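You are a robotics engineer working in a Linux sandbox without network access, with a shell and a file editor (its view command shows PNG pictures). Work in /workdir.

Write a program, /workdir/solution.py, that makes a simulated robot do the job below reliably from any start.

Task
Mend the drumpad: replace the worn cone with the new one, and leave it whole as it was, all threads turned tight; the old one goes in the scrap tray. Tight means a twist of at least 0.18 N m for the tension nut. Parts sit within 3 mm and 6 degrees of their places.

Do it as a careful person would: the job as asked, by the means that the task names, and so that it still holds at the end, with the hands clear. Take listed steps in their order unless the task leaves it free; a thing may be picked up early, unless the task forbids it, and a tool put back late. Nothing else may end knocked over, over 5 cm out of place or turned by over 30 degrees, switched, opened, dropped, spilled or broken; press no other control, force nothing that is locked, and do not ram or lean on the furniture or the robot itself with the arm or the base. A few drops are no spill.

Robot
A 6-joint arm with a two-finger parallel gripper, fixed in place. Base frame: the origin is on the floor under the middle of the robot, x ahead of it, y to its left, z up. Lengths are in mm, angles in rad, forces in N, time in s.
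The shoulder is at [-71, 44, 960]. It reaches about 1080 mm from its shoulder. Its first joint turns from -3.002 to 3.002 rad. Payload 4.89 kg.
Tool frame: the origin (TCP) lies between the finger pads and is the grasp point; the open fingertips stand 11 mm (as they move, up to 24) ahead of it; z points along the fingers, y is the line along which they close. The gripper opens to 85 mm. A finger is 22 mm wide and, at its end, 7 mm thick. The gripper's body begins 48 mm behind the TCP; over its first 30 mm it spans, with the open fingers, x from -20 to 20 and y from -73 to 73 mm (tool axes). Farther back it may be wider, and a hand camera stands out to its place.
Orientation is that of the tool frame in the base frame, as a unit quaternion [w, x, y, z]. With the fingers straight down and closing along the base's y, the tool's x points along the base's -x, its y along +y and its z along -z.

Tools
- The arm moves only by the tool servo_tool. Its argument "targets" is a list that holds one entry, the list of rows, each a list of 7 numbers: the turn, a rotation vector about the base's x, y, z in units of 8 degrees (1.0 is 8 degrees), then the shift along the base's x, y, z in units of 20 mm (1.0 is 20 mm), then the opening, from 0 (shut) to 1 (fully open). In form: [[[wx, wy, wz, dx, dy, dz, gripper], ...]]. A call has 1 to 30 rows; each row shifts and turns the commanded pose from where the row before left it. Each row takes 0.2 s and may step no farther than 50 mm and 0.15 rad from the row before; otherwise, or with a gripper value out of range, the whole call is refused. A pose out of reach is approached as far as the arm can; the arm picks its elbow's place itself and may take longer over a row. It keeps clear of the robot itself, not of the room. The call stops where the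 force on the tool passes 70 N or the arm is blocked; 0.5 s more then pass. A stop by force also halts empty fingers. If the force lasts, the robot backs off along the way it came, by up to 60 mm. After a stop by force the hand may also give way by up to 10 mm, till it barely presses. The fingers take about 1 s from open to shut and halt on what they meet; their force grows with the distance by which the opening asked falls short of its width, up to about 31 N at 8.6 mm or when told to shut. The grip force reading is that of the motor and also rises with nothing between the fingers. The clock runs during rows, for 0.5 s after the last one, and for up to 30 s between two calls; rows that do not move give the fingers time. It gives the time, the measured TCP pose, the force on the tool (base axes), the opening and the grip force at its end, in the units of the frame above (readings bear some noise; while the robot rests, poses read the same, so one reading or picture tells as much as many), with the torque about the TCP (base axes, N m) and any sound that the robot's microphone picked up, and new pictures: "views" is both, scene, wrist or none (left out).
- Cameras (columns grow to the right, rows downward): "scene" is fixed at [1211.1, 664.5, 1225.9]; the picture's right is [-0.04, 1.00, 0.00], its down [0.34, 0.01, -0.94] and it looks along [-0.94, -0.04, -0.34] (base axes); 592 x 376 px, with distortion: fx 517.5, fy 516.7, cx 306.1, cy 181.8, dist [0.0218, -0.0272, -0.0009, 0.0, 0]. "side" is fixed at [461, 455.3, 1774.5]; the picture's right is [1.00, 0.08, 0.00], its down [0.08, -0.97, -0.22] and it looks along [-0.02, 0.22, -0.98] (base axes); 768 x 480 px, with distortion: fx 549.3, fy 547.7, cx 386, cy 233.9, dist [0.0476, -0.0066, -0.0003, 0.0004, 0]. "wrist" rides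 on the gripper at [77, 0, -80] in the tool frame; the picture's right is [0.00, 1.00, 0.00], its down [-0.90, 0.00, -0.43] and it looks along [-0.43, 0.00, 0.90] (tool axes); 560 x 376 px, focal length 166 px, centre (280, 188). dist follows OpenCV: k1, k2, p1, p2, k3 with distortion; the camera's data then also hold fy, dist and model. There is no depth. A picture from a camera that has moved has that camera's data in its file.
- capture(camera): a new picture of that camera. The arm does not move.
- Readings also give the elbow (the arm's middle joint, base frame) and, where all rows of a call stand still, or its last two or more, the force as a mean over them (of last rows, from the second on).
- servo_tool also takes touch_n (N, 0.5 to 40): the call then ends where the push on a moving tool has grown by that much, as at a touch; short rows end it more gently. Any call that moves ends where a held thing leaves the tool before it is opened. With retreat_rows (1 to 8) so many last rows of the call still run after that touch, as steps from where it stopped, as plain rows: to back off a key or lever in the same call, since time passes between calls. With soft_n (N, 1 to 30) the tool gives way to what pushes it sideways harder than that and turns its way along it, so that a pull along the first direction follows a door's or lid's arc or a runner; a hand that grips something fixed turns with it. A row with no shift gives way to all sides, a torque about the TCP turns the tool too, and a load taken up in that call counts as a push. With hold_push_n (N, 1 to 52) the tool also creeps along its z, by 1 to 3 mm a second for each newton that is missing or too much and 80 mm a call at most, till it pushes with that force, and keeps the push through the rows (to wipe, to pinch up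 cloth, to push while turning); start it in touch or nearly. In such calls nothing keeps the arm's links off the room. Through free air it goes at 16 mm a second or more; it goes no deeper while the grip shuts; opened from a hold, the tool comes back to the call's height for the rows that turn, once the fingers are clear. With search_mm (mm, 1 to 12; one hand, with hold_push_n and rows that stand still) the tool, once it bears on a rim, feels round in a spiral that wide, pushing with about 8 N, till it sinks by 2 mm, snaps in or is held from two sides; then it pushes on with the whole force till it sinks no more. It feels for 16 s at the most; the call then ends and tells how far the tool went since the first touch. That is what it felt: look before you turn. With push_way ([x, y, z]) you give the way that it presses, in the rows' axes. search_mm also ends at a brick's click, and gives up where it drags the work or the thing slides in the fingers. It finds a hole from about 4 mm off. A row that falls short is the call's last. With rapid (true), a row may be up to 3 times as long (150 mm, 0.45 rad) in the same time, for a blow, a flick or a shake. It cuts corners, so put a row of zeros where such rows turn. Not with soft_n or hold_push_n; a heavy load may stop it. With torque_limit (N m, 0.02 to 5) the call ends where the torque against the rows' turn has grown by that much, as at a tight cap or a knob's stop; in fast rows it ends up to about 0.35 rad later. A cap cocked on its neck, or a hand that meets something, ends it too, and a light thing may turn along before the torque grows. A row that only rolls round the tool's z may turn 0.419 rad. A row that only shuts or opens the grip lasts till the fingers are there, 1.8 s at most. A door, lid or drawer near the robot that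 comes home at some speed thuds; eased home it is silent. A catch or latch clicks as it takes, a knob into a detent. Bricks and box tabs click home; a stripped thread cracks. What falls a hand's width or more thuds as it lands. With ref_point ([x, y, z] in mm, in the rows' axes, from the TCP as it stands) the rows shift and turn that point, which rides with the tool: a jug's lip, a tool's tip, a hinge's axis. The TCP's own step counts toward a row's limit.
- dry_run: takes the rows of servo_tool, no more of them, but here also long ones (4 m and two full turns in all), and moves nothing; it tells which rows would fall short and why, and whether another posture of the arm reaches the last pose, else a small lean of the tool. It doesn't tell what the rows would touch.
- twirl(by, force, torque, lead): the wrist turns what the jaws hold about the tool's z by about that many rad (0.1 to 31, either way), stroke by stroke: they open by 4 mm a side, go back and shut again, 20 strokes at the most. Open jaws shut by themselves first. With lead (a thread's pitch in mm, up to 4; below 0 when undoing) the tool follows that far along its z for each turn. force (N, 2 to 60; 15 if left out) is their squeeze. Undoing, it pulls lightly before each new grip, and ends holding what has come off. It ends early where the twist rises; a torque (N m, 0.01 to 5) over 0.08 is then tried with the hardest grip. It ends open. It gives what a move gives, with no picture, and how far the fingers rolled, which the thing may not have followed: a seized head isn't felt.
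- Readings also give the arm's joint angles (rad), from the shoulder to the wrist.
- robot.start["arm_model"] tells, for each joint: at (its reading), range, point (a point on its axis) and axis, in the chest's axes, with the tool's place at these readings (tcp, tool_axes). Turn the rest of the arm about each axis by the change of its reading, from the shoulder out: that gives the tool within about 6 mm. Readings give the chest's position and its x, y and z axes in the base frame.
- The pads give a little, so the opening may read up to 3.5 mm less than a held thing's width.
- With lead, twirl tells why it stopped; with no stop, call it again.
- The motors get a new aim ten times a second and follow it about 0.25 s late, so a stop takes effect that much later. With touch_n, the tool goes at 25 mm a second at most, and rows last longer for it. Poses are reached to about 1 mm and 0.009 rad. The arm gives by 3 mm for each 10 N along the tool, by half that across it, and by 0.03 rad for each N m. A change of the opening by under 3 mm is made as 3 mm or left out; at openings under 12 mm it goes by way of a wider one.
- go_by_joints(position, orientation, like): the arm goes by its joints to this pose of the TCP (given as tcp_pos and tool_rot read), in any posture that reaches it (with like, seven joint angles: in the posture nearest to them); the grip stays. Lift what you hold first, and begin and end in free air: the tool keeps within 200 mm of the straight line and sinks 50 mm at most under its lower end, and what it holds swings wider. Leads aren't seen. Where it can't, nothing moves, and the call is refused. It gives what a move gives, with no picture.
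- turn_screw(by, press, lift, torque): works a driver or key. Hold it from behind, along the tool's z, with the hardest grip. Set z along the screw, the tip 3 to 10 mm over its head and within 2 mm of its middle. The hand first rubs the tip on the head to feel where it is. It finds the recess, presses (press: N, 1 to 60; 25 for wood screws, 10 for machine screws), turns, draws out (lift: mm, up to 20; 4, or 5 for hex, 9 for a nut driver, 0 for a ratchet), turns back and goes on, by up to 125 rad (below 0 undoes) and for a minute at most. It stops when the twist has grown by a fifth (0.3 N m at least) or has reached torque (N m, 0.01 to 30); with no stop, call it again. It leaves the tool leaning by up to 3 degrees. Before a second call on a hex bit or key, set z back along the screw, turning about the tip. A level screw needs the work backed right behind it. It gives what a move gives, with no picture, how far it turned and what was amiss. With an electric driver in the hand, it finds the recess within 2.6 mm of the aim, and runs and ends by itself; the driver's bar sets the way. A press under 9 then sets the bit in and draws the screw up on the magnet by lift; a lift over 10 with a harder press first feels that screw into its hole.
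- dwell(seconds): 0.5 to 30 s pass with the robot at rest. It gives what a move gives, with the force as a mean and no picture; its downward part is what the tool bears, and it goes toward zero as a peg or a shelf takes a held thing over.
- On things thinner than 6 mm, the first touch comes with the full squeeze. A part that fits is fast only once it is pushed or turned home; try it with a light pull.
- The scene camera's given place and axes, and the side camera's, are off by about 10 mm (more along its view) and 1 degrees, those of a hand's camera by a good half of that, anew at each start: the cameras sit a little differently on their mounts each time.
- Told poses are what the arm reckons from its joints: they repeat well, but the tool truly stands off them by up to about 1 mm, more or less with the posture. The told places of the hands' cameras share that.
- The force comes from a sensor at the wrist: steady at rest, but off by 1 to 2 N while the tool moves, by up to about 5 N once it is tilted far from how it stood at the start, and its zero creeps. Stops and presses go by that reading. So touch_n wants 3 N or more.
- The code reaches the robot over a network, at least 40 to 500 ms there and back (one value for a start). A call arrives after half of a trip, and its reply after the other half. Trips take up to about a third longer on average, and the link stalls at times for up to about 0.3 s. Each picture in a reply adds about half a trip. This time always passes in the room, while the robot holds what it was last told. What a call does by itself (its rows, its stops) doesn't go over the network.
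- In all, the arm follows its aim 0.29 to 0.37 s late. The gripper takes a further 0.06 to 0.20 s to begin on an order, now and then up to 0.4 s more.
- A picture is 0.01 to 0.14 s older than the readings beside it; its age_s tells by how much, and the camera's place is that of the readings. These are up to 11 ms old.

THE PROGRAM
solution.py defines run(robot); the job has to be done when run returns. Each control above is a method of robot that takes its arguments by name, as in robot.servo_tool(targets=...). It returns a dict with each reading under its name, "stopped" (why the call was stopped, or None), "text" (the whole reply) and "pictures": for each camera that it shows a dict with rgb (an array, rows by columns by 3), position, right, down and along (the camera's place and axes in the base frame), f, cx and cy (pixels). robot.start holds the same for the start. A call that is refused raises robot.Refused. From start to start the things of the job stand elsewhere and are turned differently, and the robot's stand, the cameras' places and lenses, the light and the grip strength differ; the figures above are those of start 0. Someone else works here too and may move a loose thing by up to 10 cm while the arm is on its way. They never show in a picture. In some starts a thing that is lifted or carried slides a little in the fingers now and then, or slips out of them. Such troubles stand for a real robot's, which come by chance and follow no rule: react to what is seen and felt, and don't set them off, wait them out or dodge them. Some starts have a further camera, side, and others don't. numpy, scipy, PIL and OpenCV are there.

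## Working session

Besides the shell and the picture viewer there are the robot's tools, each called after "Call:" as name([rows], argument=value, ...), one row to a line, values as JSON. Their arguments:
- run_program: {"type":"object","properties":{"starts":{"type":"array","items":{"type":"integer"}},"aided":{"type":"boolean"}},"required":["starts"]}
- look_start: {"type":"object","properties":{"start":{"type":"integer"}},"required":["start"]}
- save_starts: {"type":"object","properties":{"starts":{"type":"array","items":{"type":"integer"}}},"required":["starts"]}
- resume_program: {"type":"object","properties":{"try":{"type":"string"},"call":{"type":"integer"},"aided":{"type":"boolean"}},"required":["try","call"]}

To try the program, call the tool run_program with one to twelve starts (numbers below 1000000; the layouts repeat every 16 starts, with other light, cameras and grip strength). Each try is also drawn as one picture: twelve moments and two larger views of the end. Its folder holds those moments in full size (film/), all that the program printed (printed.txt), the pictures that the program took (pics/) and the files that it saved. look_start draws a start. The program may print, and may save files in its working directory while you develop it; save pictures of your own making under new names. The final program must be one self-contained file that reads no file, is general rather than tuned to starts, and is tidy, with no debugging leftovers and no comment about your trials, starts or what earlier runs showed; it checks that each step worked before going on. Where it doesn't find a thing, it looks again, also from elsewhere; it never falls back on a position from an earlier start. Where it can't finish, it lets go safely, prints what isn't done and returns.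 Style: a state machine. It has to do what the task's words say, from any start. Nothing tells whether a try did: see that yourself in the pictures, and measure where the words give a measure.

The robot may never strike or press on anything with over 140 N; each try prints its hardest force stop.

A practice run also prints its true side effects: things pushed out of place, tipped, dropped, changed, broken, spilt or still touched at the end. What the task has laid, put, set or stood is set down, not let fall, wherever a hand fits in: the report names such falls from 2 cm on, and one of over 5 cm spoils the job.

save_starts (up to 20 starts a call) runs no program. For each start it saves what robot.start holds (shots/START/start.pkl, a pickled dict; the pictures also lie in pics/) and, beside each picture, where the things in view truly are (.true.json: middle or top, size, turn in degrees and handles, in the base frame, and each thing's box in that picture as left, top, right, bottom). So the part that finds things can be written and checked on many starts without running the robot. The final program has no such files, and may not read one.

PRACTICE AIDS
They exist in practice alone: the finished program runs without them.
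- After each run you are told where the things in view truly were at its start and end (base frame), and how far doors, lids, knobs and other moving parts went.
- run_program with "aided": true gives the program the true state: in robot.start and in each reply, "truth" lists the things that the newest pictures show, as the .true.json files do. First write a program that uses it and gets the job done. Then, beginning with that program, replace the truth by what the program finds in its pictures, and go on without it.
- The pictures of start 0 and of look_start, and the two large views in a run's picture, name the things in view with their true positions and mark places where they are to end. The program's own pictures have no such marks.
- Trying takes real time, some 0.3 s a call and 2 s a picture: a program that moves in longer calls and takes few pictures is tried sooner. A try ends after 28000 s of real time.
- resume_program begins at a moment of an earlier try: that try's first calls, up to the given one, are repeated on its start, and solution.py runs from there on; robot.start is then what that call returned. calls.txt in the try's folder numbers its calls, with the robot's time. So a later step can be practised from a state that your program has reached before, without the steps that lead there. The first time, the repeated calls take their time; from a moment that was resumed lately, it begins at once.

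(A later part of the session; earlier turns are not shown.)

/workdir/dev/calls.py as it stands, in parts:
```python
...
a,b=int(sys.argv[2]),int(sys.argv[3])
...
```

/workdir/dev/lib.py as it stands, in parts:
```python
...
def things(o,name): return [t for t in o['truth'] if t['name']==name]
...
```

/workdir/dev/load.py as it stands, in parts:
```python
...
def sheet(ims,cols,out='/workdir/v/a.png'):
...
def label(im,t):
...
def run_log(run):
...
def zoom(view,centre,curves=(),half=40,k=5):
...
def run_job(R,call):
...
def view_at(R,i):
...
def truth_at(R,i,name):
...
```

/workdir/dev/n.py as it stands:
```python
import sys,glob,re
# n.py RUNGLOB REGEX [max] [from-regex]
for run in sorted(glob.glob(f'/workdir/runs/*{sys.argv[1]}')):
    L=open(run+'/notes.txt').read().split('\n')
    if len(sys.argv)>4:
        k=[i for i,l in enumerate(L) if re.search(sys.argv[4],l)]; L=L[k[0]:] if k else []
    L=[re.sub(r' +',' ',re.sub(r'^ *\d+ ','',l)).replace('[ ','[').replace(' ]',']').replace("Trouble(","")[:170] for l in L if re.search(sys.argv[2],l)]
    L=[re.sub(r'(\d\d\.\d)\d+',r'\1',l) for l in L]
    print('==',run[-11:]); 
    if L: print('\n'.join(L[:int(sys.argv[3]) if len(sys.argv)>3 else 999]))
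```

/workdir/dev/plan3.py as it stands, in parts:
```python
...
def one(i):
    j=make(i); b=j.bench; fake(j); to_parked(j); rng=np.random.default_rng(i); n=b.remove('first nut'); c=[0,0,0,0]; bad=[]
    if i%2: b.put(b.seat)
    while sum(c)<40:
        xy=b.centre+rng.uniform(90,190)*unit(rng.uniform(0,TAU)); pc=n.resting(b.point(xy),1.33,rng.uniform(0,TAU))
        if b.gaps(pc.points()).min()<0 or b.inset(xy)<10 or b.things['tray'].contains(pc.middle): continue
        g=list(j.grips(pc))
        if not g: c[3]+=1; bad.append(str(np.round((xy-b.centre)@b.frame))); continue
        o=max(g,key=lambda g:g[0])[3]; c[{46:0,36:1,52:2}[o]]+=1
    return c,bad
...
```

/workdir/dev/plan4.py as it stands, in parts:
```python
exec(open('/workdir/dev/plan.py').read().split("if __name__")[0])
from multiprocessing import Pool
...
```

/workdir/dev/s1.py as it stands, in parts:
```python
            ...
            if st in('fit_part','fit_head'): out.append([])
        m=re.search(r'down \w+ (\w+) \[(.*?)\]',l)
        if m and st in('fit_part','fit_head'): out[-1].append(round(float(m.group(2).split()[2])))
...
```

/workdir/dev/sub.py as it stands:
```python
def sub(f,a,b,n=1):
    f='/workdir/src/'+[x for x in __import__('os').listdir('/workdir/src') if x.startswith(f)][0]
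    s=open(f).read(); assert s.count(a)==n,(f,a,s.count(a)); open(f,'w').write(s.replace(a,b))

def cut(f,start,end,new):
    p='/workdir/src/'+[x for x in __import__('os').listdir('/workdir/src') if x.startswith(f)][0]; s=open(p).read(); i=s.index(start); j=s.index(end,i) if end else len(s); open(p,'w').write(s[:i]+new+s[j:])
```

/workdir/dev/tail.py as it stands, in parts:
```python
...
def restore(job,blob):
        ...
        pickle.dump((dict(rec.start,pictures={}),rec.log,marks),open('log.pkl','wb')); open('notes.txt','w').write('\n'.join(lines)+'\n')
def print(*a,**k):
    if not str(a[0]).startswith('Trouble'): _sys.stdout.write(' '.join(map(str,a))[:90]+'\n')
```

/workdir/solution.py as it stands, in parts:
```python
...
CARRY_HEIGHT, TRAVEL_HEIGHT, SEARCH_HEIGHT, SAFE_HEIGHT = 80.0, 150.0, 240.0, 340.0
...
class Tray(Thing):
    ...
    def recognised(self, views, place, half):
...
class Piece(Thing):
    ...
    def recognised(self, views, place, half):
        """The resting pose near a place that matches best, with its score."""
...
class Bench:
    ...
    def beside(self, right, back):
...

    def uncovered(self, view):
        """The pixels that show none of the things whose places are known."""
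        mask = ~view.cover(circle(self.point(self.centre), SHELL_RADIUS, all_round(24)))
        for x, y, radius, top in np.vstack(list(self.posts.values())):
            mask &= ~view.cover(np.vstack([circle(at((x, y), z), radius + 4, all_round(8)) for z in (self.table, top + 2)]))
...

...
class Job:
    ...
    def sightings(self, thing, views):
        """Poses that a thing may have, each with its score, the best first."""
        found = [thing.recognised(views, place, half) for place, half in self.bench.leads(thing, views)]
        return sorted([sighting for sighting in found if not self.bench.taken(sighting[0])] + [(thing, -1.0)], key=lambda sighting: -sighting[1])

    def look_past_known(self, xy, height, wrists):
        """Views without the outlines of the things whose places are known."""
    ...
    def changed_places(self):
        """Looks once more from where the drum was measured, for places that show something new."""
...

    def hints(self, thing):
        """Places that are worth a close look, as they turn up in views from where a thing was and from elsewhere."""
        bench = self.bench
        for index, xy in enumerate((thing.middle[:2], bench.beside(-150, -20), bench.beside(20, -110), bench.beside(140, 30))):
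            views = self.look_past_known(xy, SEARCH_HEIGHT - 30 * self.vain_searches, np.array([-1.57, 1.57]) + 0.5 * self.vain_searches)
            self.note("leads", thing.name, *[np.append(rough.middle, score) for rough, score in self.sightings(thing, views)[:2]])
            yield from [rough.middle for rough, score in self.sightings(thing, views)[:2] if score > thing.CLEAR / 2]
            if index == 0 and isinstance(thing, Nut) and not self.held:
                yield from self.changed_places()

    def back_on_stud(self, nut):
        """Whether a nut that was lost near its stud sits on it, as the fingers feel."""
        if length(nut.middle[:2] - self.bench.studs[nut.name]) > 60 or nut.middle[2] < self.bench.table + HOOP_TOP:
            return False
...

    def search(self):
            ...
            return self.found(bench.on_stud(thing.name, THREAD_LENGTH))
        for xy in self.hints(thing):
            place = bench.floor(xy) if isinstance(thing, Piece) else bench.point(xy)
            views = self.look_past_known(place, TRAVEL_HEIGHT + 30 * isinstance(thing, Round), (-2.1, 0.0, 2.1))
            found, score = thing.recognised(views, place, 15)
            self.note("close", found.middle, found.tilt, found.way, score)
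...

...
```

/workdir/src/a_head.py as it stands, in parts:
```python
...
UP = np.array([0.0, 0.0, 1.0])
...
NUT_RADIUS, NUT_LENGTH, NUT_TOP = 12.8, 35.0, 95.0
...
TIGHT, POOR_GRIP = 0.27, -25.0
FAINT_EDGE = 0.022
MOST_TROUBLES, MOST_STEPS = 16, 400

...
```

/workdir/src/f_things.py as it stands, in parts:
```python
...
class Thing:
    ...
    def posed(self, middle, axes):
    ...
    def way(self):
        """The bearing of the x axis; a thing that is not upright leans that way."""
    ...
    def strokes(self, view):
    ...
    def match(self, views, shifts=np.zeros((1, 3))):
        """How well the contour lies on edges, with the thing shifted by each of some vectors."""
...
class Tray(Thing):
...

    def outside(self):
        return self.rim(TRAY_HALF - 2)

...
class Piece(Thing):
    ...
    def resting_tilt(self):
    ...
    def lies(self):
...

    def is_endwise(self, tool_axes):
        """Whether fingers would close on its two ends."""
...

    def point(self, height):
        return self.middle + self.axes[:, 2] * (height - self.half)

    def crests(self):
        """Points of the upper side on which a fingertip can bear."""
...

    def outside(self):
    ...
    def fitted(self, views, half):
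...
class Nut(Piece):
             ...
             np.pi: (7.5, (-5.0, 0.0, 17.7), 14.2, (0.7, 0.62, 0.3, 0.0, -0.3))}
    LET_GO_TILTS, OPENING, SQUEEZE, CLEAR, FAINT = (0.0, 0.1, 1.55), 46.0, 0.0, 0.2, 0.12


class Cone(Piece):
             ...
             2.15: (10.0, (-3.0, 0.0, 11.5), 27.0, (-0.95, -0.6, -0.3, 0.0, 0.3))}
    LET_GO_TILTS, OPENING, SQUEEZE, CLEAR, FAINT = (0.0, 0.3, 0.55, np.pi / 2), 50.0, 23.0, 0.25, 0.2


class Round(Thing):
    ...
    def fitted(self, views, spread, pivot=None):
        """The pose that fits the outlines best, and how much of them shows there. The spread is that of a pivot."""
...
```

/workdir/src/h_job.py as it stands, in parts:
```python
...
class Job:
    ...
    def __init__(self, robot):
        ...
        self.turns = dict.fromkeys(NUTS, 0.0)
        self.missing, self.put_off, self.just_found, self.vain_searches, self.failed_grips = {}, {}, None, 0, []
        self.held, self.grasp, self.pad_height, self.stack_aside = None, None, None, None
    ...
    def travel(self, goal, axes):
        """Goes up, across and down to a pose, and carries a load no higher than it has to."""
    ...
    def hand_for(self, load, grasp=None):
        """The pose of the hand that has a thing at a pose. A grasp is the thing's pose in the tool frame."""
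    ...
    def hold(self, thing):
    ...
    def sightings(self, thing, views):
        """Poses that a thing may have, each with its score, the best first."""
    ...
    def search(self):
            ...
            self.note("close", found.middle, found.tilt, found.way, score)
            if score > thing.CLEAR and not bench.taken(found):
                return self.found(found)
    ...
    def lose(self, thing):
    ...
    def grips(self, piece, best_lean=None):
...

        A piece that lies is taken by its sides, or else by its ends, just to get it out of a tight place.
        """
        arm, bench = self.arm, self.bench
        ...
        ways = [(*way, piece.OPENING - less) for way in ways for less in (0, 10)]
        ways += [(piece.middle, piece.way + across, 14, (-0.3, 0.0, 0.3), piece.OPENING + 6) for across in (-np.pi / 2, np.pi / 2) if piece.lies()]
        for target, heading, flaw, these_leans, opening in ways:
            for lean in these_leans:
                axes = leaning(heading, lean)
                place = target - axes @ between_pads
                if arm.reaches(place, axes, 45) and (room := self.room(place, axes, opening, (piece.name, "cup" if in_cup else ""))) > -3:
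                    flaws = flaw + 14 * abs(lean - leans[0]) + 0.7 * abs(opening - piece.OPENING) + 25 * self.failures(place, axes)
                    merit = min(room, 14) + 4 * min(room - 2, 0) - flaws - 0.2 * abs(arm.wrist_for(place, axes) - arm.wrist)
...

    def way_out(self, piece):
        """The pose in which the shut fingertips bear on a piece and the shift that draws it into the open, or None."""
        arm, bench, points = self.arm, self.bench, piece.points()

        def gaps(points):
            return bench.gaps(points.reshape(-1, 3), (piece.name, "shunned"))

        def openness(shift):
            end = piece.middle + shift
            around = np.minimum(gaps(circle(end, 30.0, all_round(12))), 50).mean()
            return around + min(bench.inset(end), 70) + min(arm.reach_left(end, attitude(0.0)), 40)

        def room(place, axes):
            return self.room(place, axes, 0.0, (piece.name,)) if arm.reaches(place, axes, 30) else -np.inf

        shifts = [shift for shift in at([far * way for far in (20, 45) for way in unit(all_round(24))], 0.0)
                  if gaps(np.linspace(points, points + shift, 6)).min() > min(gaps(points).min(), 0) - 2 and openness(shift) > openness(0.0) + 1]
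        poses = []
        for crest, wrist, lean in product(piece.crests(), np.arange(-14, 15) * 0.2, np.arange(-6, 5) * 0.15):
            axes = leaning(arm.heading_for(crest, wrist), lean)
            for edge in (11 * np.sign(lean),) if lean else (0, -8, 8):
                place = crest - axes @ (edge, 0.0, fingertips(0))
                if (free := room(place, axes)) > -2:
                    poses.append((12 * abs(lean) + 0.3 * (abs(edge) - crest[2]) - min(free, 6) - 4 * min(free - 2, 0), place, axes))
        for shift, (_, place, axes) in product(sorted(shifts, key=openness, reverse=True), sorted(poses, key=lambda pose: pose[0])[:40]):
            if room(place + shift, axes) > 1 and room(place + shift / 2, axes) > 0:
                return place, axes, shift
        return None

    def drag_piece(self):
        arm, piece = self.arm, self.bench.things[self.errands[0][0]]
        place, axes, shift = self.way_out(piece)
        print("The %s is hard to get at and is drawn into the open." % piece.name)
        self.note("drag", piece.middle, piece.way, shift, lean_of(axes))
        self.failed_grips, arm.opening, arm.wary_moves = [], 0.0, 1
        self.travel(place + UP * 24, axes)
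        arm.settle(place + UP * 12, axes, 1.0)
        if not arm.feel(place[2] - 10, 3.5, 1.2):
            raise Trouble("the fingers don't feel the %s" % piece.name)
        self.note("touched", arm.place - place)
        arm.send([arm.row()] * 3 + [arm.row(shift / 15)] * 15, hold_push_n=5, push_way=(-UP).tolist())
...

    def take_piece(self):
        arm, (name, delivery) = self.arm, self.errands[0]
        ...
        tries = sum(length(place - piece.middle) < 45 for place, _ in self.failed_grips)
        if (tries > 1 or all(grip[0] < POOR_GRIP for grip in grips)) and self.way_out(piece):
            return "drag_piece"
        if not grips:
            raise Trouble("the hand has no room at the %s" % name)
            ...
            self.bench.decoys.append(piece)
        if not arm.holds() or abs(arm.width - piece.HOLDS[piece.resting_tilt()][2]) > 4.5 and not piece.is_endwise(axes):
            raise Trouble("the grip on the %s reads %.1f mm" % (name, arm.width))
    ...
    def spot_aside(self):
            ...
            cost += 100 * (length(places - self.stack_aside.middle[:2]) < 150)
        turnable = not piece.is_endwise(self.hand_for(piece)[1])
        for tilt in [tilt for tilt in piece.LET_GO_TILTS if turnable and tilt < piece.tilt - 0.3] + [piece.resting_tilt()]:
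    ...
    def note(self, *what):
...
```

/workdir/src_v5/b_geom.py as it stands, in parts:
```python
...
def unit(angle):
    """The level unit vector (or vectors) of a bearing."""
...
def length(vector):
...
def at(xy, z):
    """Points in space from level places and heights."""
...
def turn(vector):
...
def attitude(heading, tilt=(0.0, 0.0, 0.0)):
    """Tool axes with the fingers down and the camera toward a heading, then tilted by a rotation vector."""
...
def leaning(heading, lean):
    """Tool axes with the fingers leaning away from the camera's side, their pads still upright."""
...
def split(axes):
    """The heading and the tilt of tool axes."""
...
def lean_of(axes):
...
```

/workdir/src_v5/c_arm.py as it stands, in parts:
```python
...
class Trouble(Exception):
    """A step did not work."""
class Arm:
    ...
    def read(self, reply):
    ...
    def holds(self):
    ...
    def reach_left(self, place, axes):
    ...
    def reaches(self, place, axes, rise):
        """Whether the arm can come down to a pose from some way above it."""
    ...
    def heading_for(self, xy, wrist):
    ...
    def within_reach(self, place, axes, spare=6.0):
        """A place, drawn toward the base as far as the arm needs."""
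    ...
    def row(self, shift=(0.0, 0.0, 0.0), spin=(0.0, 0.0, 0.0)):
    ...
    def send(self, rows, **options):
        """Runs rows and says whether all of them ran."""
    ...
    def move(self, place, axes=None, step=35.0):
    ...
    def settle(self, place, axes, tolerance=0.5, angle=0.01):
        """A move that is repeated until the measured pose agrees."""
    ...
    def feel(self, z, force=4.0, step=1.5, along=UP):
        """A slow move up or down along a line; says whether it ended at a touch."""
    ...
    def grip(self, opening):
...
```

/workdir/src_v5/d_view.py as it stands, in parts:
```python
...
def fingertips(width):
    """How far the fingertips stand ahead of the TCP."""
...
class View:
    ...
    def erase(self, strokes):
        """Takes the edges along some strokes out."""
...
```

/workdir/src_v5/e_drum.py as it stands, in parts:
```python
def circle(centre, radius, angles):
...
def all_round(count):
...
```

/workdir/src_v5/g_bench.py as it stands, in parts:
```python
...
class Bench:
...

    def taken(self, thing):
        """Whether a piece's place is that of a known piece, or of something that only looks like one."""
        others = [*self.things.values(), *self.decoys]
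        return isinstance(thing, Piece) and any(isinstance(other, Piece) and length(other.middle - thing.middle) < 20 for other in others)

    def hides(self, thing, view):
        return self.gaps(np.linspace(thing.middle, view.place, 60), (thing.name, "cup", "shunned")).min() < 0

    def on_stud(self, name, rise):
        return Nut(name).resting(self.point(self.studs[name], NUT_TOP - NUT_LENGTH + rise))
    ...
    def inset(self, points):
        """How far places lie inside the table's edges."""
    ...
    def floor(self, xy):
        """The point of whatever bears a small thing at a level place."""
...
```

```bash
cd /workdir && cat > dev/edit13.py <<'EOF'
import sys; sys.path.insert(0,'/workdir/dev')
from sub import *
cut('f','    def crests(self)','    def outside(self):\n        return np.vstack([at(radius','')
cut('f','    def is_endwise(self','    def point(self, height)','''    def is_held_well(self, place, axes):
        """Whether fingers at a pose are on its sides, at the height of its hold."""
        height, between_pads = self.HOLDS[self.resting_tilt()][:2]
        return abs(self.axes[:, 2] @ axes[:, 1]) < 0.5 and length(place + axes @ between_pads - self.point(height)) < 10

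''')
cut('h','    def way_out(self','    def take_piece','''    def way_out(self, piece):
        """The pose in which the shut fingertips bear on a lying piece and the shift that rolls it into the open, or None."""
        arm, bench, points = self.arm, self.bench, piece.points()
        crest = at(piece.point(piece.HOLDS[piece.resting_tilt()][0]), points[:, 2].max())

        def gaps(points):
            return bench.gaps(points.reshape(-1, 3), (piece.name, "shunned"))

        def openness(shift):
            end = crest + shift
            return np.minimum(gaps(circle(end, 30.0, all_round(12))), 50).mean() + min(bench.inset(end), 70) + min(arm.reach_left(end, attitude(0.0)), 40)

        shifts = [shift for shift in at(32 * unit(piece.way + np.array([-1.57, 1.57])), 0.0) if gaps(crest + shift / 3).min() > 8]
        for shift in sorted(shifts, key=openness, reverse=True):
            ways = []
            for wrist, lean in product(np.arange(-14, 15) * 0.2, np.arange(-6, 5) * 0.15):
                axes = leaning(arm.heading_for(crest, wrist), lean)
                for edge in (11 * np.sign(lean),) if lean else (0, -8, 8):
                    place, lead = crest - axes @ (edge, 0.0, fingertips(0)), edge * axes[:, 0] @ shift / length(shift)
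                    if arm.reaches(place, axes, 30) and arm.reaches(place + shift, axes, 30):
                        room = min(self.room(place + shift * part, axes, 0.0, (piece.name,)) for part in (0.0, 0.5, 1.0))
                        ways += [(min(room, 5) + 0.4 * lead - 12 * abs(lean), place, axes)] * int(room > 0)
            if ways:
                return *max(ways, key=lambda way: way[0])[1:], shift
        return None

    def roll_piece(self):
        arm, piece = self.arm, self.bench.things[self.errands[0][0]]
        place, axes, shift = self.way_out(piece)
        print("The %s is hard to get at and is rolled into the open." % piece.name)
        self.note("drag", piece.middle, piece.way, shift, lean_of(axes))
        self.failed_grips, self.rolls, arm.opening, arm.wary_moves = [], self.rolls + 1, 0.0, 1
        self.travel(place + UP * 24, axes)
        arm.settle(place + UP * 12, axes, 1.0)
        if not arm.feel(place[2] - 8, 3.5, 1.2):
            raise Trouble("the fingers don't feel the %s" % piece.name)
        self.note("touched", arm.place - place)
        arm.send([arm.row(-UP * 2)] + [arm.row(shift / 14)] * 14, touch_n=16)
        self.note("dragged", arm.place - place, arm.stopped, arm.reply["wrist_force"])
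        arm.move(arm.within_reach(arm.aim + UP * 35, arm.aim_axes, 2.0))
        return self.lose(piece.posed(piece.middle + shift / 2, piece.axes))

''')
sub('h','''        if (tries > 1 or all(grip[0] < POOR_GRIP for grip in grips)) and self.way_out(piece):
            return "drag_piece"
''','''        stuck = tries > 1 or all(grip[0] < POOR_GRIP for grip in grips)
        if stuck and piece.lies() and self.rolls < MOST_ROLLS and self.way_out(piece):
            return "roll_piece"
''')
sub('a','MOST_TROUBLES, MOST_STEPS = 16, 400','MOST_TROUBLES, MOST_ROLLS, MOST_STEPS = 16, 12, 400')
sub('h','''        self.missing, self.put_off, self.just_found, self.vain_searches, self.failed_grips = {}, {}, None, 0, []''',
'''        self.missing, self.put_off, self.just_found, self.vain_searches = {}, {}, None, 0
        self.failed_grips, self.rolls = [], 0''')
sub('h','''        A piece that lies is taken by its sides, or else by its ends, just to get it out of a tight place.
''','''        A piece that lies in a tight place may be taken by its ends, and a nut by its sleeve, just to get it out.
''')
sub('h','''        ways += [(piece.middle, piece.way + across, 14, (-0.3, 0.0, 0.3), piece.OPENING + 6) for across in (-np.pi / 2, np.pi / 2) if piece.lies()]
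''','''        for heading in piece.way + np.array([0.0, np.pi]) if piece.lies() else ():
            ways += [(piece.middle, heading + np.pi / 2, 14, (0.0, -0.3, 0.3), piece.OPENING + 6)]
            ways += [(piece.point(5.0) + UP * 3, heading, 8, (0.0, -0.2, 0.2), 28.0)] * isinstance(piece, Nut)
''')
sub('h','''        if not arm.holds() or abs(arm.width - piece.HOLDS[piece.resting_tilt()][2]) > 4.5 and not piece.is_endwise(axes):''',
'''        if not arm.holds() or abs(arm.width - piece.HOLDS[piece.resting_tilt()][2]) > 4.5 and piece.is_held_well(place, axes):''')
sub('h','''        turnable = not piece.is_endwise(self.hand_for(piece)[1])''','''        turnable = piece.is_held_well(*self.hand_for(piece))''')
EOF
python dev/edit13.py && sed -i 's/o=max(g,key=lambda g:g\[0\])\[3\]; c\[{46:0,36:1,52:2}/o=max(g,key=lambda g:g[0])[3]; c[{46:0,36:1,52:2,28:2}/' dev/plan3.py && time python dev/plan4.py
cat > dev/l1.py <<'EOF'
exec(open('/workdir/dev/load.py').read())
from multiprocessing import Pool
import re
def cases():
    for run in sorted(glob.glob('/workdir/runs/02[345]_*')):
        for l in open(run+'/notes.txt'):
            if 'DROP' in l: yield run.split('/')[-1],int(re.search(r'#(\d+)',l).group(1))
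def one(c):
    R=run_log(c[0]); m=[m for m in R[3] if m[1]>=c[1] and m[0]=='search'][0]; j=run_job(R,m[1]); restore(j,m[2]); b=j.bench; th=next(iter(j.missing.values()))
    if not isinstance(th,Nut): return None
    caps=[i for i in sorted(R[4]) if i>=m[1]][:2]; views=[view_at(R,i) for i in caps]
    T=[t for i in range(caps[0],min(caps[0]+60,len(R[2]))) if R[2][i][0]=='capture' for t in truth_at(R,i,'tension nut') if all(length(np.array(t['centre'])-k.middle)>15 for k in b.things.values() if isinstance(k,Nut))][:1]
    if not T or T[0]['centre'][2]<700: return None
    t=np.array(T[0]['centre'])
    for v,k in product(views,b.things.values()):
        if not (isinstance(k,Piece) and b.hides(k,v)): v.erase(k.strokes(v))
    t0=time.time(); S=j.sightings(th,views); dt=time.time()-t0
    rank=[i for i,(p,s) in enumerate(S) if length(p.middle[:2]-t[:2])<15]
    return c,np.round((t[:2]-b.centre)@b.frame),T[0]['tilt'],rank[0] if rank else 99,round(S[rank[0]][1],2) if rank else 0,round(S[0][1],2),round(dt,1)
if __name__=='__main__':
    with Pool(2) as P: o=[x for x in P.map(one,list(cases())) if x]
    print(len(o),np.bincount([min(x[3],4) for x in o]),max(x[-1] for x in o))
    for x in o:
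        if x[3]>1: print(*x)
EOF
time python dev/l1.py
```

```text
[319 148   7   6] 1.4626140594482422 10[116.  17.] 10[157.  11.] 10[ 57. 108.] 12[92. 65.] 12[-76. -79.] 12[106.  17.]
60 [40  5  3  1 11] 7.3
('023_start158', 132) [-49. -95.] 77 3 0.14 0.18 5.8
('023_start161', 289) [-105. -123.] 76 99 0 0.26 5.3
('023_start161', 358) [-105. -123.] 76 99 0 0.4 3.5
('023_start162', 231) [109.  23.] 76 2 0.19 0.26 5.9
('024_start157', 61) [ 99. -74.] 76 99 0 0.14 5.7
('024_start158', 41) [  1. 132.] 76 99 0 0.2 5.7
('024_start161', 52) [-146.  153.] 115 99 0 0.15 6.4
('024_start164', 156) [-115.  -78.] 77 99 0 0.16 4.7
('025_start158', 83) [ 11. 140.] 76 99 0 0.22 5.8
('025_start158', 300) [-97.   9.] 180 99 0 0.16 4.3
('025_start165', 375) [168. 164.] 76 2 0.24 0.35 4.2
('025_start166', 71) [-113.   -5.] 76 2 0.15 0.18 6.1
('025_start166', 353) [-118.   61.] 76 4 0.13 0.17 3.6
('025_start167', 112) [-118.   54.] 76 99 0 0.14 4.0
('025_start167', 166) [-118.   54.] 76 99 0 0.18 6.6
real	0m58.151s
user	1m47.245s
sys	0m0.235s

real	2m43.447s
user	5m18.313s
sys	0m1.338s
```

```bash
cd /workdir && cat > /tmp/e.py <<'EOF'
import sys; sys.path.insert(0,'/workdir/dev')
from sub import *
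cut('h','    def hints(self','    def back_on_stud','''    def hints(self, thing):
        """Places that are worth a close look, as they turn up in views from where a thing was and from elsewhere."""
        bench = self.bench
        for index, xy in enumerate((thing.middle[:2], bench.beside(-150, -20), bench.beside(20, -110), bench.beside(140, 30))):
            views = self.look_past_known(xy, SEARCH_HEIGHT - 30 * self.vain_searches, np.array([-1.57, 1.57]) + 0.5 * self.vain_searches)
            yield from [(rough.middle, 15) for rough, score in self.sightings(thing, views)[:2] if score > thing.CLEAR / 2]
            if index == 0 and isinstance(thing, Nut) and not self.held:
                yield from [(xy, 15) for xy in self.changed_places()]
        if isinstance(thing, Nut) and self.vain_searches != 1:
            yield from [(xy, 42) for xy in sorted(bench.nooks(), key=lambda xy: length(xy - thing.middle[:2]))]

''')
sub('h','''        for xy in self.hints(thing):''','''        for xy, half in self.hints(thing):''')
sub('h','''thing.recognised(views, place, 15)''','''thing.recognised(views, place, half)''')
sub('g','''    def uncovered(self, view):''','''    def nooks(self):
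        """Places along the drum and the leaflet's foot, where a small thing is easily overlooked."""
        return [*(self.centre + 118 * unit(self.back + all_round(9))), *(self.beside(x, self.foot - 25) for x in (-160, -85, 85, 160))]

    def uncovered(self, view):''')
EOF
python /tmp/e.py; sed -i 's/^def print(\*a,\*\*k):/def print(*a,**k):\n    if "hard to get" in str(a[0]): return/' dev/tail.py; python dev/build.py +dev/x_drop2.py && python -c "import ast;ast.parse(open('solution.py').read())" && echo ok
```

```text
ok
```

Call:
run_program(starts=[158,161,165,166,168,169], aided=true)

```text
start 158: the program ran to its end; ended at 1380 s after 619 calls; force stops 0; side effects: none; picture: runs/026_start158/film.png
truly, at the start (base frame, mm): new cone middle [319.0, -908.0, 758.0], turned 7.0 degrees; mesh head middle [349.0, -765.0, 800.0], turned -90.0 degrees; drum hoop middle [360.0, -765.0, 806.0], turned -90.0 degrees; tension nut middle [449.0, -765.0, 817.0], turned -90.0 degrees; tension nut middle [299.0, -678.0, 817.0], turned -90.0 degrees; tension nut middle [299.0, -852.0, 817.0], turned -90.0 degrees; scrap tray top [323.0, -595.0, 744.0], turned -104.0 degrees; scrap tray middle [323.0, -595.0, 755.0], turned -104.0 degrees
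truly, at the end (base frame, mm): new cone middle [319.0, -908.0, 758.0], turned 7.0 degrees; mesh head middle [349.0, -765.0, 800.0], turned -90.0 degrees; drum hoop middle [360.0, -765.0, 806.0], turned -90.0 degrees; tension nut middle [428.0, -646.0, 757.0], turned 25.0 degrees; tension nut middle [222.0, -681.0, 757.0], turned 105.0 degrees; tension nut middle [299.0, -852.0, 817.0], turned -90.0 degrees; scrap tray top [320.0, -590.0, 744.0], turned -101.0 degrees; scrap tray middle [320.0, -590.0, 755.0], turned -101.0 degrees; leaflet middle [593.0, -710.0, 873.0], turned -86.0 degrees
The second nut is nowhere to be seen.
The drumpad is mended.

start 161: the program ran to its end; ended at 842 s after 382 calls; force stops 0; side effects: none; picture: runs/026_start161/film.png
truly, at the start (base frame, mm): new cone middle [805.0, 384.0, 758.0], turned 97.0 degrees; mesh head middle [865.0, 299.0, 800.0], turned 0.0 degrees; drum hoop middle [865.0, 310.0, 806.0], turned 0.0 degrees; tension nut middle [865.0, 399.0, 817.0], turned 0.0 degrees; tension nut middle [778.0, 249.0, 817.0], turned 0.0 degrees; tension nut middle [952.0, 249.0, 817.0], turned 0.0 degrees; scrap tray top [707.0, 295.0, 744.0], turned -95.0 degrees; scrap tray middle [707.0, 295.0, 755.0], turned -95.0 degrees
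truly, at the end (base frame, mm): new cone middle [829.0, 393.0, 758.0], turned 46.0 degrees; mesh head middle [865.0, 299.0, 800.0], turned 0.0 degrees; drum hoop middle [865.0, 310.0, 806.0], turned 0.0 degrees; tension nut middle [735.0, 399.0, 757.0], turned 132.0 degrees; tension nut middle [735.0, 168.0, 757.0], turned 143.0 degrees; tension nut middle [952.0, 249.0, 817.0], turned 0.0 degrees; scrap tray top [696.0, 302.0, 744.0], turned -94.0 degrees; scrap tray middle [696.0, 302.0, 755.0], turned -94.0 degrees; leaflet middle [905.0, 563.0, 873.0], turned 1.0 degrees
The drumpad is mended.

start 165: the program ran to its end; ended at 583 s after 230 calls; force stops 0; side effects: none; picture: runs/026_start165/film.png
truly, at the start (base frame, mm): new cone middle [105.0, 609.0, 758.0], turned 37.0 degrees; mesh head middle [294.0, 717.0, 800.0], turned 45.0 degrees; drum hoop middle [286.0, 725.0, 806.0], turned 45.0 degrees; tension nut middle [223.0, 788.0, 817.0], turned 45.0 degrees; tension nut middle [268.0, 620.0, 817.0], turned 45.0 degrees; tension nut middle [391.0, 743.0, 817.0], turned 45.0 degrees; scrap tray top [224.0, 548.0, 744.0], turned 139.0 degrees; scrap tray middle [224.0, 548.0, 755.0], turned 139.0 degrees; leaflet middle [96.0, 892.0, 873.0], turned 49.0 degrees
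truly, at the end (base frame, mm): new cone middle [105.0, 609.0, 758.0], turned 37.0 degrees; mesh head middle [294.0, 717.0, 800.0], turned 45.0 degrees; drum hoop middle [286.0, 724.0, 806.0], turned 45.0 degrees; tension nut middle [284.0, 857.0, 757.0], turned 51.0 degrees; tension nut middle [155.0, 668.0, 757.0], turned 28.0 degrees; tension nut middle [391.0, 743.0, 817.0], turned 45.0 degrees; scrap tray top [224.0, 548.0, 744.0], turned 139.0 degrees; scrap tray middle [224.0, 548.0, 755.0], turned 139.0 degrees; leaflet middle [96.0, 892.0, 873.0], turned 49.0 degrees
truly, parts that move: second window handle turns from 0 (shut) to 90 (open) degrees: 0 at the start, 0 to 0 on the way, 0 at the end
The drumpad is mended.

start 166: the program ran to its end; ended at 2953 s after 1233 calls; force stops 0; side effects: none; picture: runs/026_start166/film.png
truly, at the start (base frame, mm): new cone middle [113.0, 553.0, 758.0], turned 103.0 degrees; mesh head middle [294.0, 717.0, 800.0], turned 45.0 degrees; drum hoop middle [286.0, 725.0, 806.0], turned 45.0 degrees; tension nut middle [223.0, 788.0, 817.0], turned 45.0 degrees; tension nut middle [268.0, 620.0, 817.0], turned 45.0 degrees; tension nut middle [391.0, 743.0, 817.0], turned 45.0 degrees; scrap tray top [263.0, 534.0, 744.0], turned -53.0 degrees
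truly, at the end (base frame, mm): new cone middle [113.0, 553.0, 758.0], turned 103.0 degrees; mesh head middle [294.0, 717.0, 800.0], turned 45.0 degrees; drum hoop middle [286.0, 726.0, 806.0], turned 45.0 degrees; tension nut middle [154.0, 697.0, 757.0], turned 146.0 degrees; tension nut middle [352.0, 1005.0, 751.0], turned -12.0 degrees; tension nut middle [391.0, 743.0, 817.0], turned 45.0 degrees; scrap tray top [316.0, 755.0, 816.0], turned -95.0 degrees; leaflet middle [112.0, 882.0, 873.0], turned 42.0 degrees; scrap tray middle [315.0, 753.0, 827.0], turned -95.0 degrees
The second nut is nowhere to be seen.
The second nut is nowhere to be seen.
The second nut is nowhere to be seen.
The second nut is nowhere to be seen.
The second nut is nowhere to be seen.
The second nut is nowhere to be seen.
Not done: second nut: start nut

start 168: the program ran to its end; ended at 5153 s after 2479 calls; force stops 0; side effects: none; picture: runs/026_start168/film.png
truly, at the start (base frame, mm): new cone middle [296.0, 629.0, 758.0], turned 159.0 degrees; mesh head middle [435.0, 646.0, 800.0], turned 45.0 degrees; drum hoop middle [427.0, 654.0, 806.0], turned 45.0 degrees; tension nut middle [365.0, 717.0, 817.0], turned 45.0 degrees; tension nut middle [410.0, 550.0, 817.0], turned 45.0 degrees; tension nut middle [532.0, 672.0, 817.0], turned 45.0 degrees; scrap tray top [404.0, 473.0, 744.0], turned -104.0 degrees; scrap tray middle [404.0, 473.0, 755.0], turned -104.0 degrees; leaflet middle [221.0, 794.0, 873.0], turned 44.0 degrees
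truly, at the end (base frame, mm): new cone middle [296.0, 629.0, 758.0], turned 159.0 degrees; mesh head middle [436.0, 646.0, 800.0], turned 45.0 degrees; drum hoop middle [428.0, 654.0, 806.0], turned 45.0 degrees; tension nut middle [463.0, 790.0, 757.0], turned 56.0 degrees; tension nut middle [458.0, 771.0, 751.0], turned 46.0 degrees; tension nut middle [532.0, 672.0, 817.0], turned 45.0 degrees; scrap tray top [404.0, 473.0, 744.0], turned -104.0 degrees; leaflet middle [221.0, 794.0, 873.0], turned 44.0 degrees; scrap tray middle [404.0, 473.0, 755.0], turned -104.0 degrees
The second nut is nowhere to be seen.
The second nut is nowhere to be seen.
The second nut is nowhere to be seen.
The second nut is nowhere to be seen.
The second nut is nowhere to be seen.
The second nut is nowhere to be seen.
Not done: second nut: start nut

start 169: the program ran to its end; ended at 2319 s after 1175 calls; force stops 0; side effects: none; picture: runs/026_start169/film.png
truly, at the start (base frame, mm): new cone middle [245.0, 582.0, 758.0], turned -89.0 degrees; mesh head middle [435.0, 717.0, 800.0], turned 45.0 degrees; drum hoop middle [427.0, 725.0, 806.0], turned 45.0 degrees; tension nut middle [365.0, 788.0, 817.0], turned 45.0 degrees; tension nut middle [410.0, 620.0, 817.0], turned 45.0 degrees; tension nut middle [532.0, 743.0, 817.0], turned 45.0 degrees; scrap tray top [374.0, 482.0, 744.0], turned 40.0 degrees; leaflet middle [199.0, 861.0, 873.0], turned 40.0 degrees
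truly, at the end (base frame, mm): new cone middle [245.0, 582.0, 758.0], turned -89.0 degrees; mesh head middle [435.0, 717.0, 800.0], turned 45.0 degrees; drum hoop middle [427.0, 725.0, 806.0], turned 45.0 degrees; tension nut middle [295.0, 737.0, 757.0], turned 149.0 degrees; tension nut middle [528.0, 774.0, 751.0], turned -126.0 degrees; tension nut middle [532.0, 743.0, 817.0], turned 45.0 degrees; scrap tray top [374.0, 482.0, 744.0], turned 40.0 degrees; leaflet middle [196.0, 864.0, 873.0], turned 40.0 degrees; scrap tray middle [374.0, 482.0, 755.0], turned 40.0 degrees
The second nut is nowhere to be seen.
The second nut is nowhere to be seen.
The second nut is nowhere to be seen.
The second nut is nowhere to be seen.
The second nut is nowhere to be seen.
The second nut is nowhere to be seen.
Not done: second nut: start nut
```

```bash
cd /workdir && python dev/d1.py 026; python dev/n.py '026_*' 'grip .* 28.0' 6
```

```text
start158 
 #80 D (4,138|76)
 #153 D (-130,58|76)
 #172 D (-119,-170|77)
 #388 D (-164,41|180)
 #443 D (-30,-160|180)
 #496 D (-102,-18|180) !525fingers met somet (-102,-19|180) (-175,-28|None)
start161 
 #86 D (-179,145|76)
 #172 D (-183,28|180) !197fingers met somet (-185,28|180) (-170,3|None) (-37,94|0)
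 #244 D (-67,-130|180)
 #264 D (-45,127|77)
 #288 D (-171,-64|180)
 #316 D (-91,46|180)
start165 
 #81 D (48,95|76)
 #101 D (28,-124|76)
 #121 D (49,155|180)
 #142 D (-121,14|180)
 #162 D (-56,147|76)
 #182 D (-12,131|76)
start166 
 #81 D (-114,-4|76)
 #224 D (-40,-104|76)
 #244 D (65,-156|76)
 #267 D (-129,-48|76)
 #295 D
start168 
 #75 D (126,63|0) !123fingers met somet (125,63|0) (125,61|0) !218fingers met somet (126,62|0) (125,60|0) !398grip on the secon (123,-80|76)
 #555 D (60,85|76) drag (62,91|77) drag (64,96|76) drag (67,100|76) drag (76,107|76) drag (67,94|76) drag (77,100|76) drag (124,63|0) !862fingers met somet (124,62|0) (124,61|0) !956fingers met somet (125,60|0) (124,62|0) !1184gri
 #1318 D (88,76|77) drag (94,73|76) drag (99,73|76) drag
start169 
 #74 D (-44,-119|76)
 #107 D (32,-163|76)
 #128 D (-58,150|115)
 #158 D (59,-167|76)
 #216 D
== 26_start158
== 26_start161
== 26_start165
#95 grip second nut -34.1 -0.0 1.33 28.0
== 26_start166
== 26_start168
#546 grip second nut -19.5 -0.2 1.33 28.0
== 26_start169
```

```bash
cd /workdir && python dev/n.py 026_start166 'grip|!!|TRUTH|close.* 0\.(2|3|4)[0-9]*$|aside' 12 '#267 DROP' | cut -c1-140; cat > dev/v1.py <<'EOF'
exec(open('/workdir/dev/load.py').read())
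import re,sys
run,frm=sys.argv[1],int(sys.argv[2]); t=np.array(eval(sys.argv[3])); R=run_log(run); ims=[]
for l in open(R[0]+'/notes.txt'):
    if ' close ' in l:
        n=int(re.search(r'#(\d+)',l).group(1)); p=np.array(re.search(r'\[(.*?)\]',l).group(1).split(),float)
        if n>frm and length(p[:2]-t[:2])<60 and len(ims)<12:
            print(re.sub(' +',' ',l.strip()))
            for i in [i for i in sorted(R[4]) if i<n][-3:]: ims.append(label(zoom(view_at(R,i),t,half=32,k=4),i))
sheet(ims,6)
EOF
python dev/v1.py 026_start169 216 '(528,774,751.)'
```

```text
== 26_start166
#287 close [236.1 592.2 753.1] 1.571 -4.189 0.262
#287 TRUTH ([234.0, 595.0, 751.0], 76, 25.0) [-128.6 -47.8]
#287 grip second nut -21.9 -0.3 1.571 52.0
#294 > put_aside second nut
760 #341 close [528.861 774.613 752.068] 1.33 -3.695 0.172
805 #365 close [528.428 774.833 752.068] 1.33 -3.705 0.197
1313 #638 close [529.111 774.363 752.068] 1.33 -3.695 0.163
1357 #662 close [531.428 773.333 753.8 ] 1.571 -3.665 0.134
```

View /workdir/v/a.png

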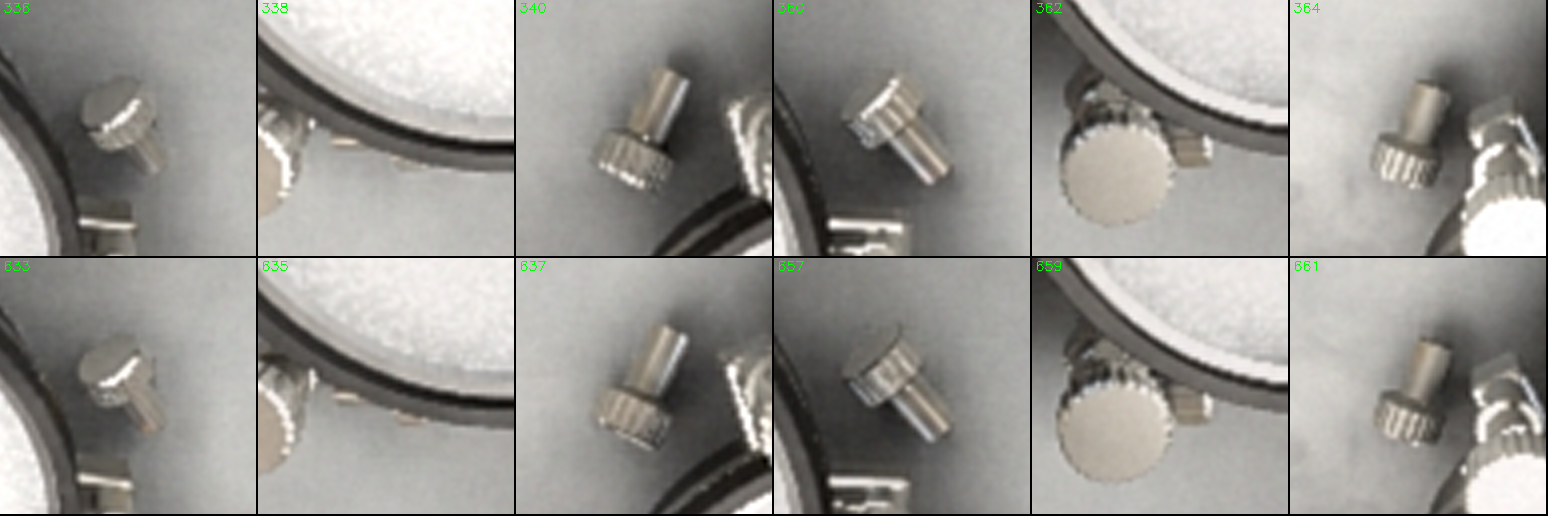

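```bash
cd /workdir && python dev/calls.py 026_start166 289 295 | cut -c1-170; python - <<'EOF'
import glob,re,pickle
for run in sorted(glob.glob('/workdir/runs/02[3-6]_*')):
    log=pickle.load(open(run+'/log.pkl','rb'))[1]; L=open(run+'/notes.txt').read().split('\n')
    for i,l in enumerate(L):
        if re.search(r'grip .* (52|28|56)\.0$',l) and '> ' in L[i+1] and '!!' not in L[i+1]:
            n=int(re.search(r'#(\d+)',L[i+1]).group(1)); print(l.split()[-1],log[n-1][2].get('width'),end='; ')
EOF
cat > dev/l2.py <<'EOF'
exec(open('/workdir/dev/load.py').read())
from multiprocessing import Pool
import re
def one(run):
    R=run_log(run.split('/')[-1]); out=[]; seen=set(); caps=sorted(R[4])
    for l in open(run+'/notes.txt'):
        if ' close ' not in l: continue
        n=int(re.search(r'#(\d+)',l).group(1)); p=np.array(re.search(r'\[(.*?)\]',l).group(1).split(),float); tilt,way,sc=map(float,l.split(']')[1].split())
        j=run_job(R,n-1); b=j.bench; th=next(iter(j.missing.values()))
        if not isinstance(th,Nut) or sc<0.12 or (key:=tuple(np.round(p/8))+(round(sc,2),)) in seen: continue
        seen.add(key); pc=th.posed(p,turn(UP*way)@turn([0,tilt,0]))
        if b.taken(pc): continue
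        I=[i for i in caps if i<n][-3:]; views=[view_at(R,i) for i in I]
        for v,k in product(views,b.things.values()):
            if not (isinstance(k,Piece) and b.hides(k,v)): v.erase(k.strokes(v))
        true=any(length(np.array(t['centre'])-p)<7 for i in I for t in truth_at(R,i,'tension nut'))
        vis=[v for v in views if not b.hides(pc,v)]
        out.append((true,sc,len(vis),pc.fitted(vis,3)[1] if vis else 0,min(pc.match([v])[0] for v in vis) if vis else 0,*((p[:2]-b.centre)@b.frame),tilt))
    return out
if __name__=='__main__':
    with Pool(2) as P: o=np.array(sum(P.map(one,sorted(glob.glob('/workdir/runs/02[3-6]_*'))),[]))
    np.save('/tmp/l2.npy',o)
    for nv in (3,2,1,0):
        for t in (1,0):
            x=o[(o[:,0]==t)&(o[:,2]==nv)]
            if len(x): print('views',nv,'true',t,len(x),'old',np.percentile(x[:,1],[0,10,50,90,100]),'new',np.percentile(x[:,3],[0,10,50,90,100]))
EOF
time python dev/l2.py
```

```text
290 servo 1 d [-0.1, 0.5, -0.2] w [0.0, 0.0, 0.0] g52 | 756.6 [234.9, 590.4, 794.2] F [-1.4, 0.1, 1.8] T 0.01 w 52.2 0.1 q6 -2.55  
291 servo 1 d [-0.1, 0.4, -0.3] w [0.0, 0.0, 0.0] g52 | 758.0 [234.4, 591.4, 793.1] F [-1.2, 0.0, 1.6] T -0.01 w 52.2 0.1 q6 -2.55  
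292 servo 6 d [0.0, 0.0, -25.1] w [0.0, 0.0, 0.0] g52 touch_n=6.0 | 760.2 [234.8, 591.4, 768.1] F [-1.3, 0.4, 1.2] T -0.04 w 52.2 0.1 q6 -2.55  
293 servo 1 d [0.0, 0.0, 0.0] w [0.0, 0.0, 0.0] g0 | 766.3 [235.1, 591.4, 768.9] F [-1.0, 0.9, 1.4] T -0.02 w 38.1 39.8 q6 -2.55  
294 servo 2 d [0.0, 0.0, 14.0] w [0.0, -0.0, -0.0] g0 | 767.8 [234.9, 591.5, 782.1] F [-0.7, 0.4, -0.8] T -0.02 w 38.1 39.9 q6 -2.55  
295 servo 16 d [95.0, 226.5, 82.0] w [-0.01, 0.0, -0.63] g0 | 772.1 [329.7, 817.2, 863.9] F [-1.8, 1.2, -1.4] T -0.02 w 38.1 39.7 q6 -1.87  
52.0 35.1; 52.0 36.9; 52.0 36.5; 52.0 35.4; 52.0 34.8; 52.0 34.8; 52.0 34.8; 52.0 36.5; 52.0 34.8; 52.0 36.3; 52.0 34.8; 52.0 34.8; 28.0 13.5; 52.0 36.5; 52.0 37.3; 52.0 36.3; 52.0 38.1; 28.0 12.7; 52.0 34.8; views 3 true 1 163 old [0.17 0.24 0.36 0.44 0.48] new [0.17 0.24 0.36 0.44 0.48]
views 3 true 0 352 old [0.12 0.12 0.14 0.17 0.24] new [0.11 0.12 0.14 0.17 0.24]
views 2 true 1 19 old [0.13 0.17 0.3  0.34 0.35] new [0.18 0.23 0.36 0.46 0.47]
views 2 true 0 35 old [0.12 0.13 0.14 0.15 0.18] new [0.08 0.11 0.17 0.21 0.24]
views 1 true 1 1 old [0.29 0.29 0.29 0.29 0.29] new [0.29 0.29 0.29 0.29 0.29]
views 1 true 0 7 old [0.12 0.12 0.14 0.14 0.14] new [0.09 0.1  0.12 0.16 0.18]
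views 0 true 0 27 old [0.12 0.12 0.13 0.16 0.17] new [0. 0. 0. 0. 0.]
real	0m52.984s
user	1m14.280s
sys	0m1.891s
```

```bash
cd /workdir && cat > /tmp/e.py <<'EOF'
import sys; sys.path.insert(0,'/workdir/dev')
from sub import *
cut('g','    def taken(self, thing):','    def hides(','''    def taken(self, thing):
        """Whether a piece's place is that of a known thing, or of something that only looks like a piece."""
        if not isinstance(thing, Piece):
            return False
        others = [other for other in (*self.things.values(), *self.decoys) if isinstance(other, Piece)]
        inside = self.gaps(thing.middle[None], ("cup", "stack", "hoop", "head", "shunned"))[0] < -3
        return inside or any(length(other.middle - thing.middle) < 15 for other in others)

''')
sub('h','''            found, score = thing.recognised(views, place, half)
''','''            found, score = thing.recognised(views, place, half)
            if isinstance(thing, Piece) and len(open_views := [view for view in views if not bench.hides(found, view)]) == 2:
                found, score = found.recognised(open_views, bench.floor(found.middle), 5)
''')
sub('h','''            if score > thing.CLEAR and not bench.taken(found):''','''            if score > thing.CLEAR * (1 - 0.07 * self.vain_searches) and not bench.taken(found):''')
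sub('h','''        for target, heading, flaw, these_leans, opening in ways:
            for lean in these_leans:
                axes = leaning(heading, lean)
                place = target - axes @ between_pads
                if arm.reaches(place, axes, 45) and (room := self.room(place, axes, opening, (piece.name, "cup" if in_cup else ""))) > -3:
''','''        skip = piece.name, "shunned", "cup" if in_cup else ""
        for target, heading, flaw, these_leans, opening in ways:
            for lean in these_leans:
                axes = leaning(heading, lean)
                place, jaws = target - axes @ between_pads, target + np.linspace(-0.5, 0.5, 15)[:, None] * axes[:, 1] * opening
                if arm.reaches(place, axes, 45) and (room := self.room(place, axes, opening, skip)) > -3 and bench.gaps(jaws, skip).min() > -0.5:
''')
sub('h','''        if not arm.holds() or abs(arm.width - piece.HOLDS[piece.resting_tilt()][2]) > 4.5 and piece.is_held_well(place, axes):''',
'''        widths = piece.HOLDS[piece.resting_tilt()][2] if piece.is_held_well(place, axes) else piece.OTHER_WIDTHS
        if not arm.holds() or np.min(np.abs(np.subtract(arm.width, widths))) > 4.5:''')
sub('f','''    LET_GO_TILTS, OPENING, SQUEEZE, CLEAR, FAINT = (0.0, 0.1, 1.55), 46.0, 0.0, 0.2, 0.12''','''    LET_GO_TILTS, OTHER_WIDTHS = (0.0, 0.1, 1.55), (14.2, NUT_LENGTH)
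    OPENING, SQUEEZE, CLEAR, FAINT = 46.0, 0.0, 0.2, 0.12''')
sub('f','''    LET_GO_TILTS, OPENING, SQUEEZE, CLEAR, FAINT = (0.0, 0.3, 0.55, np.pi / 2), 50.0, 23.0, 0.25, 0.2''','''    LET_GO_TILTS, OTHER_WIDTHS = (0.0, 0.3, 0.55, np.pi / 2), (27.0,)
    OPENING, SQUEEZE, CLEAR, FAINT = 50.0, 23.0, 0.25, 0.2''')
EOF
python /tmp/e.py; (python dev/plan.py | grep -c TROUBLE; python dev/plan.py | grep -o ' worn.*' | cut -c1-110 | head -16) ; python dev/n.py 026_start168 'DROP|!!|TRUTH|grip s|aside s' 14 DROP | cut -c1-140
```

```text
0
 worn[14 -0.00]^130 new[14 -0.00]^110 re90^130 [14 -0.00]^140 [14 -0.00]^140 [14 -0.00]^140 4.3s
 worn[14 -0.00]^110 new[9 -0.35]^110 re90^130 [10 0.28]^140 [14 -0.00]^140 [14 -0.00]^140 6.0s
 worn[14 -0.00]^110 new[14 -0.00]^110 re90^130 [14 -0.00]^140 [14 -0.00]^140 [14 -0.00]^140 3.3s
 worn[14 -0.00]^130 new[14 -0.00]^110 re90^130 [14 -0.00]^140 [14 -0.00]^140 [14 -0.00]^140 5.5s
 worn[14 -0.00]^110 new[14 -0.00]^110 re90^130 [14 -0.00]^140 [14 -0.00]^140 [14 -0.00]^140 3.5s
 worn[14 -0.00]^130 new[14 -0.00]^110 re90^130 [14 -0.00]^140 [14 -0.00]^140 [14 -0.00]^140 3.4s
 worn[14 -0.00]^130 new[14 -0.00]^110 re90^130 [14 -0.00]^140 [14 -0.00]^140 [14 -0.00]^140 3.4s
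 worn[14 -0.00]^130 new[14 -0.00]^110 re90^130 [14 -0.00]^140 [14 -0.00]^140 [14 -0.00]^140 4.8s
 worn[14 -0.00]^130 new[14 -0.00]^110 re90^130 [14 -0.00]^140 [14 -0.00]^140 [14 -0.00]^140 3.4s
 worn[14 -0.00]^130 new[14 -0.00]^110 re90^130 [14 -0.00]^140 [14 -0.00]^140 [14 -0.00]^140 4.3s
 worn[14 -0.00]^130 new[14 -0.00]^110 re90^130 [14 0.28]^140 [14 -0.00]^140 [13 0.20]^140 7.8s
 worn[14 -0.00]^110 new[14 -0.00]^110 re90^130 [14 -0.00]^140 [14 -0.00]^140 [14 -0.00]^140 3.2s
 worn[14 -0.00]^130 new[14 -0.00]^110 re90^130 [14 -0.00]^140 [14 -0.00]^140 [14 -0.00]^140 5.1s
 worn[14 -0.00]^110 new[12 -0.00]^110 re90^130 [14 -0.00]^140 [14 -0.00]^140 [12 -0.00]^140 3.2s
 worn[14 -0.00]^130 new[3 0.22]^120 re90^130 [14 -0.00]^140 [14 -0.00]^140 [14 -0.00]^140 4.8s
 worn[14 -0.00]^130 new[13 -0.00]^110 re90^130 [14 -0.00]^140 [14 -0.00]^140 [14 -0.00]^140 3.4s
== 26_start168
#75 DROP second nut [33.9 -116.4] 101.8
#119 TRUTH ([456.0, 786.0, 757.0], 0, 53.0) [125.5 62.6]
#119 grip second nut -7.002 -0.0 3.142 46.0
#123 !! take_piece 'the fingers met something on their way down')
#166 TRUTH ([456.0, 786.0, 757.0], 0, 53.0) [125.2 62.6]
#214 TRUTH ([456.0, 786.0, 757.0], 0, 53.0) [125.0 61.3]
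#214 grip second nut -7.642 -0.0 3.142 46.0
#218 !! take_piece 'the fingers met something on their way down')
#267 TRUTH ([456.0, 786.0, 757.0], 0, 53.0) [125.5 61.9]
#389 TRUTH ([456.0, 786.0, 757.0], 0, 53.0) [124.7 60.2]
#389 grip second nut -7.763 -0.0 3.142 46.0
#398 !! take_piece 'the grip on the second nut reads 0.0 mm')
#542 TRUTH ([578.0, 677.0, 751.0], 76, -38.0) [122.9 -79.6]
#546 grip second nut -19.5 -0.2 1.33 28.0
```

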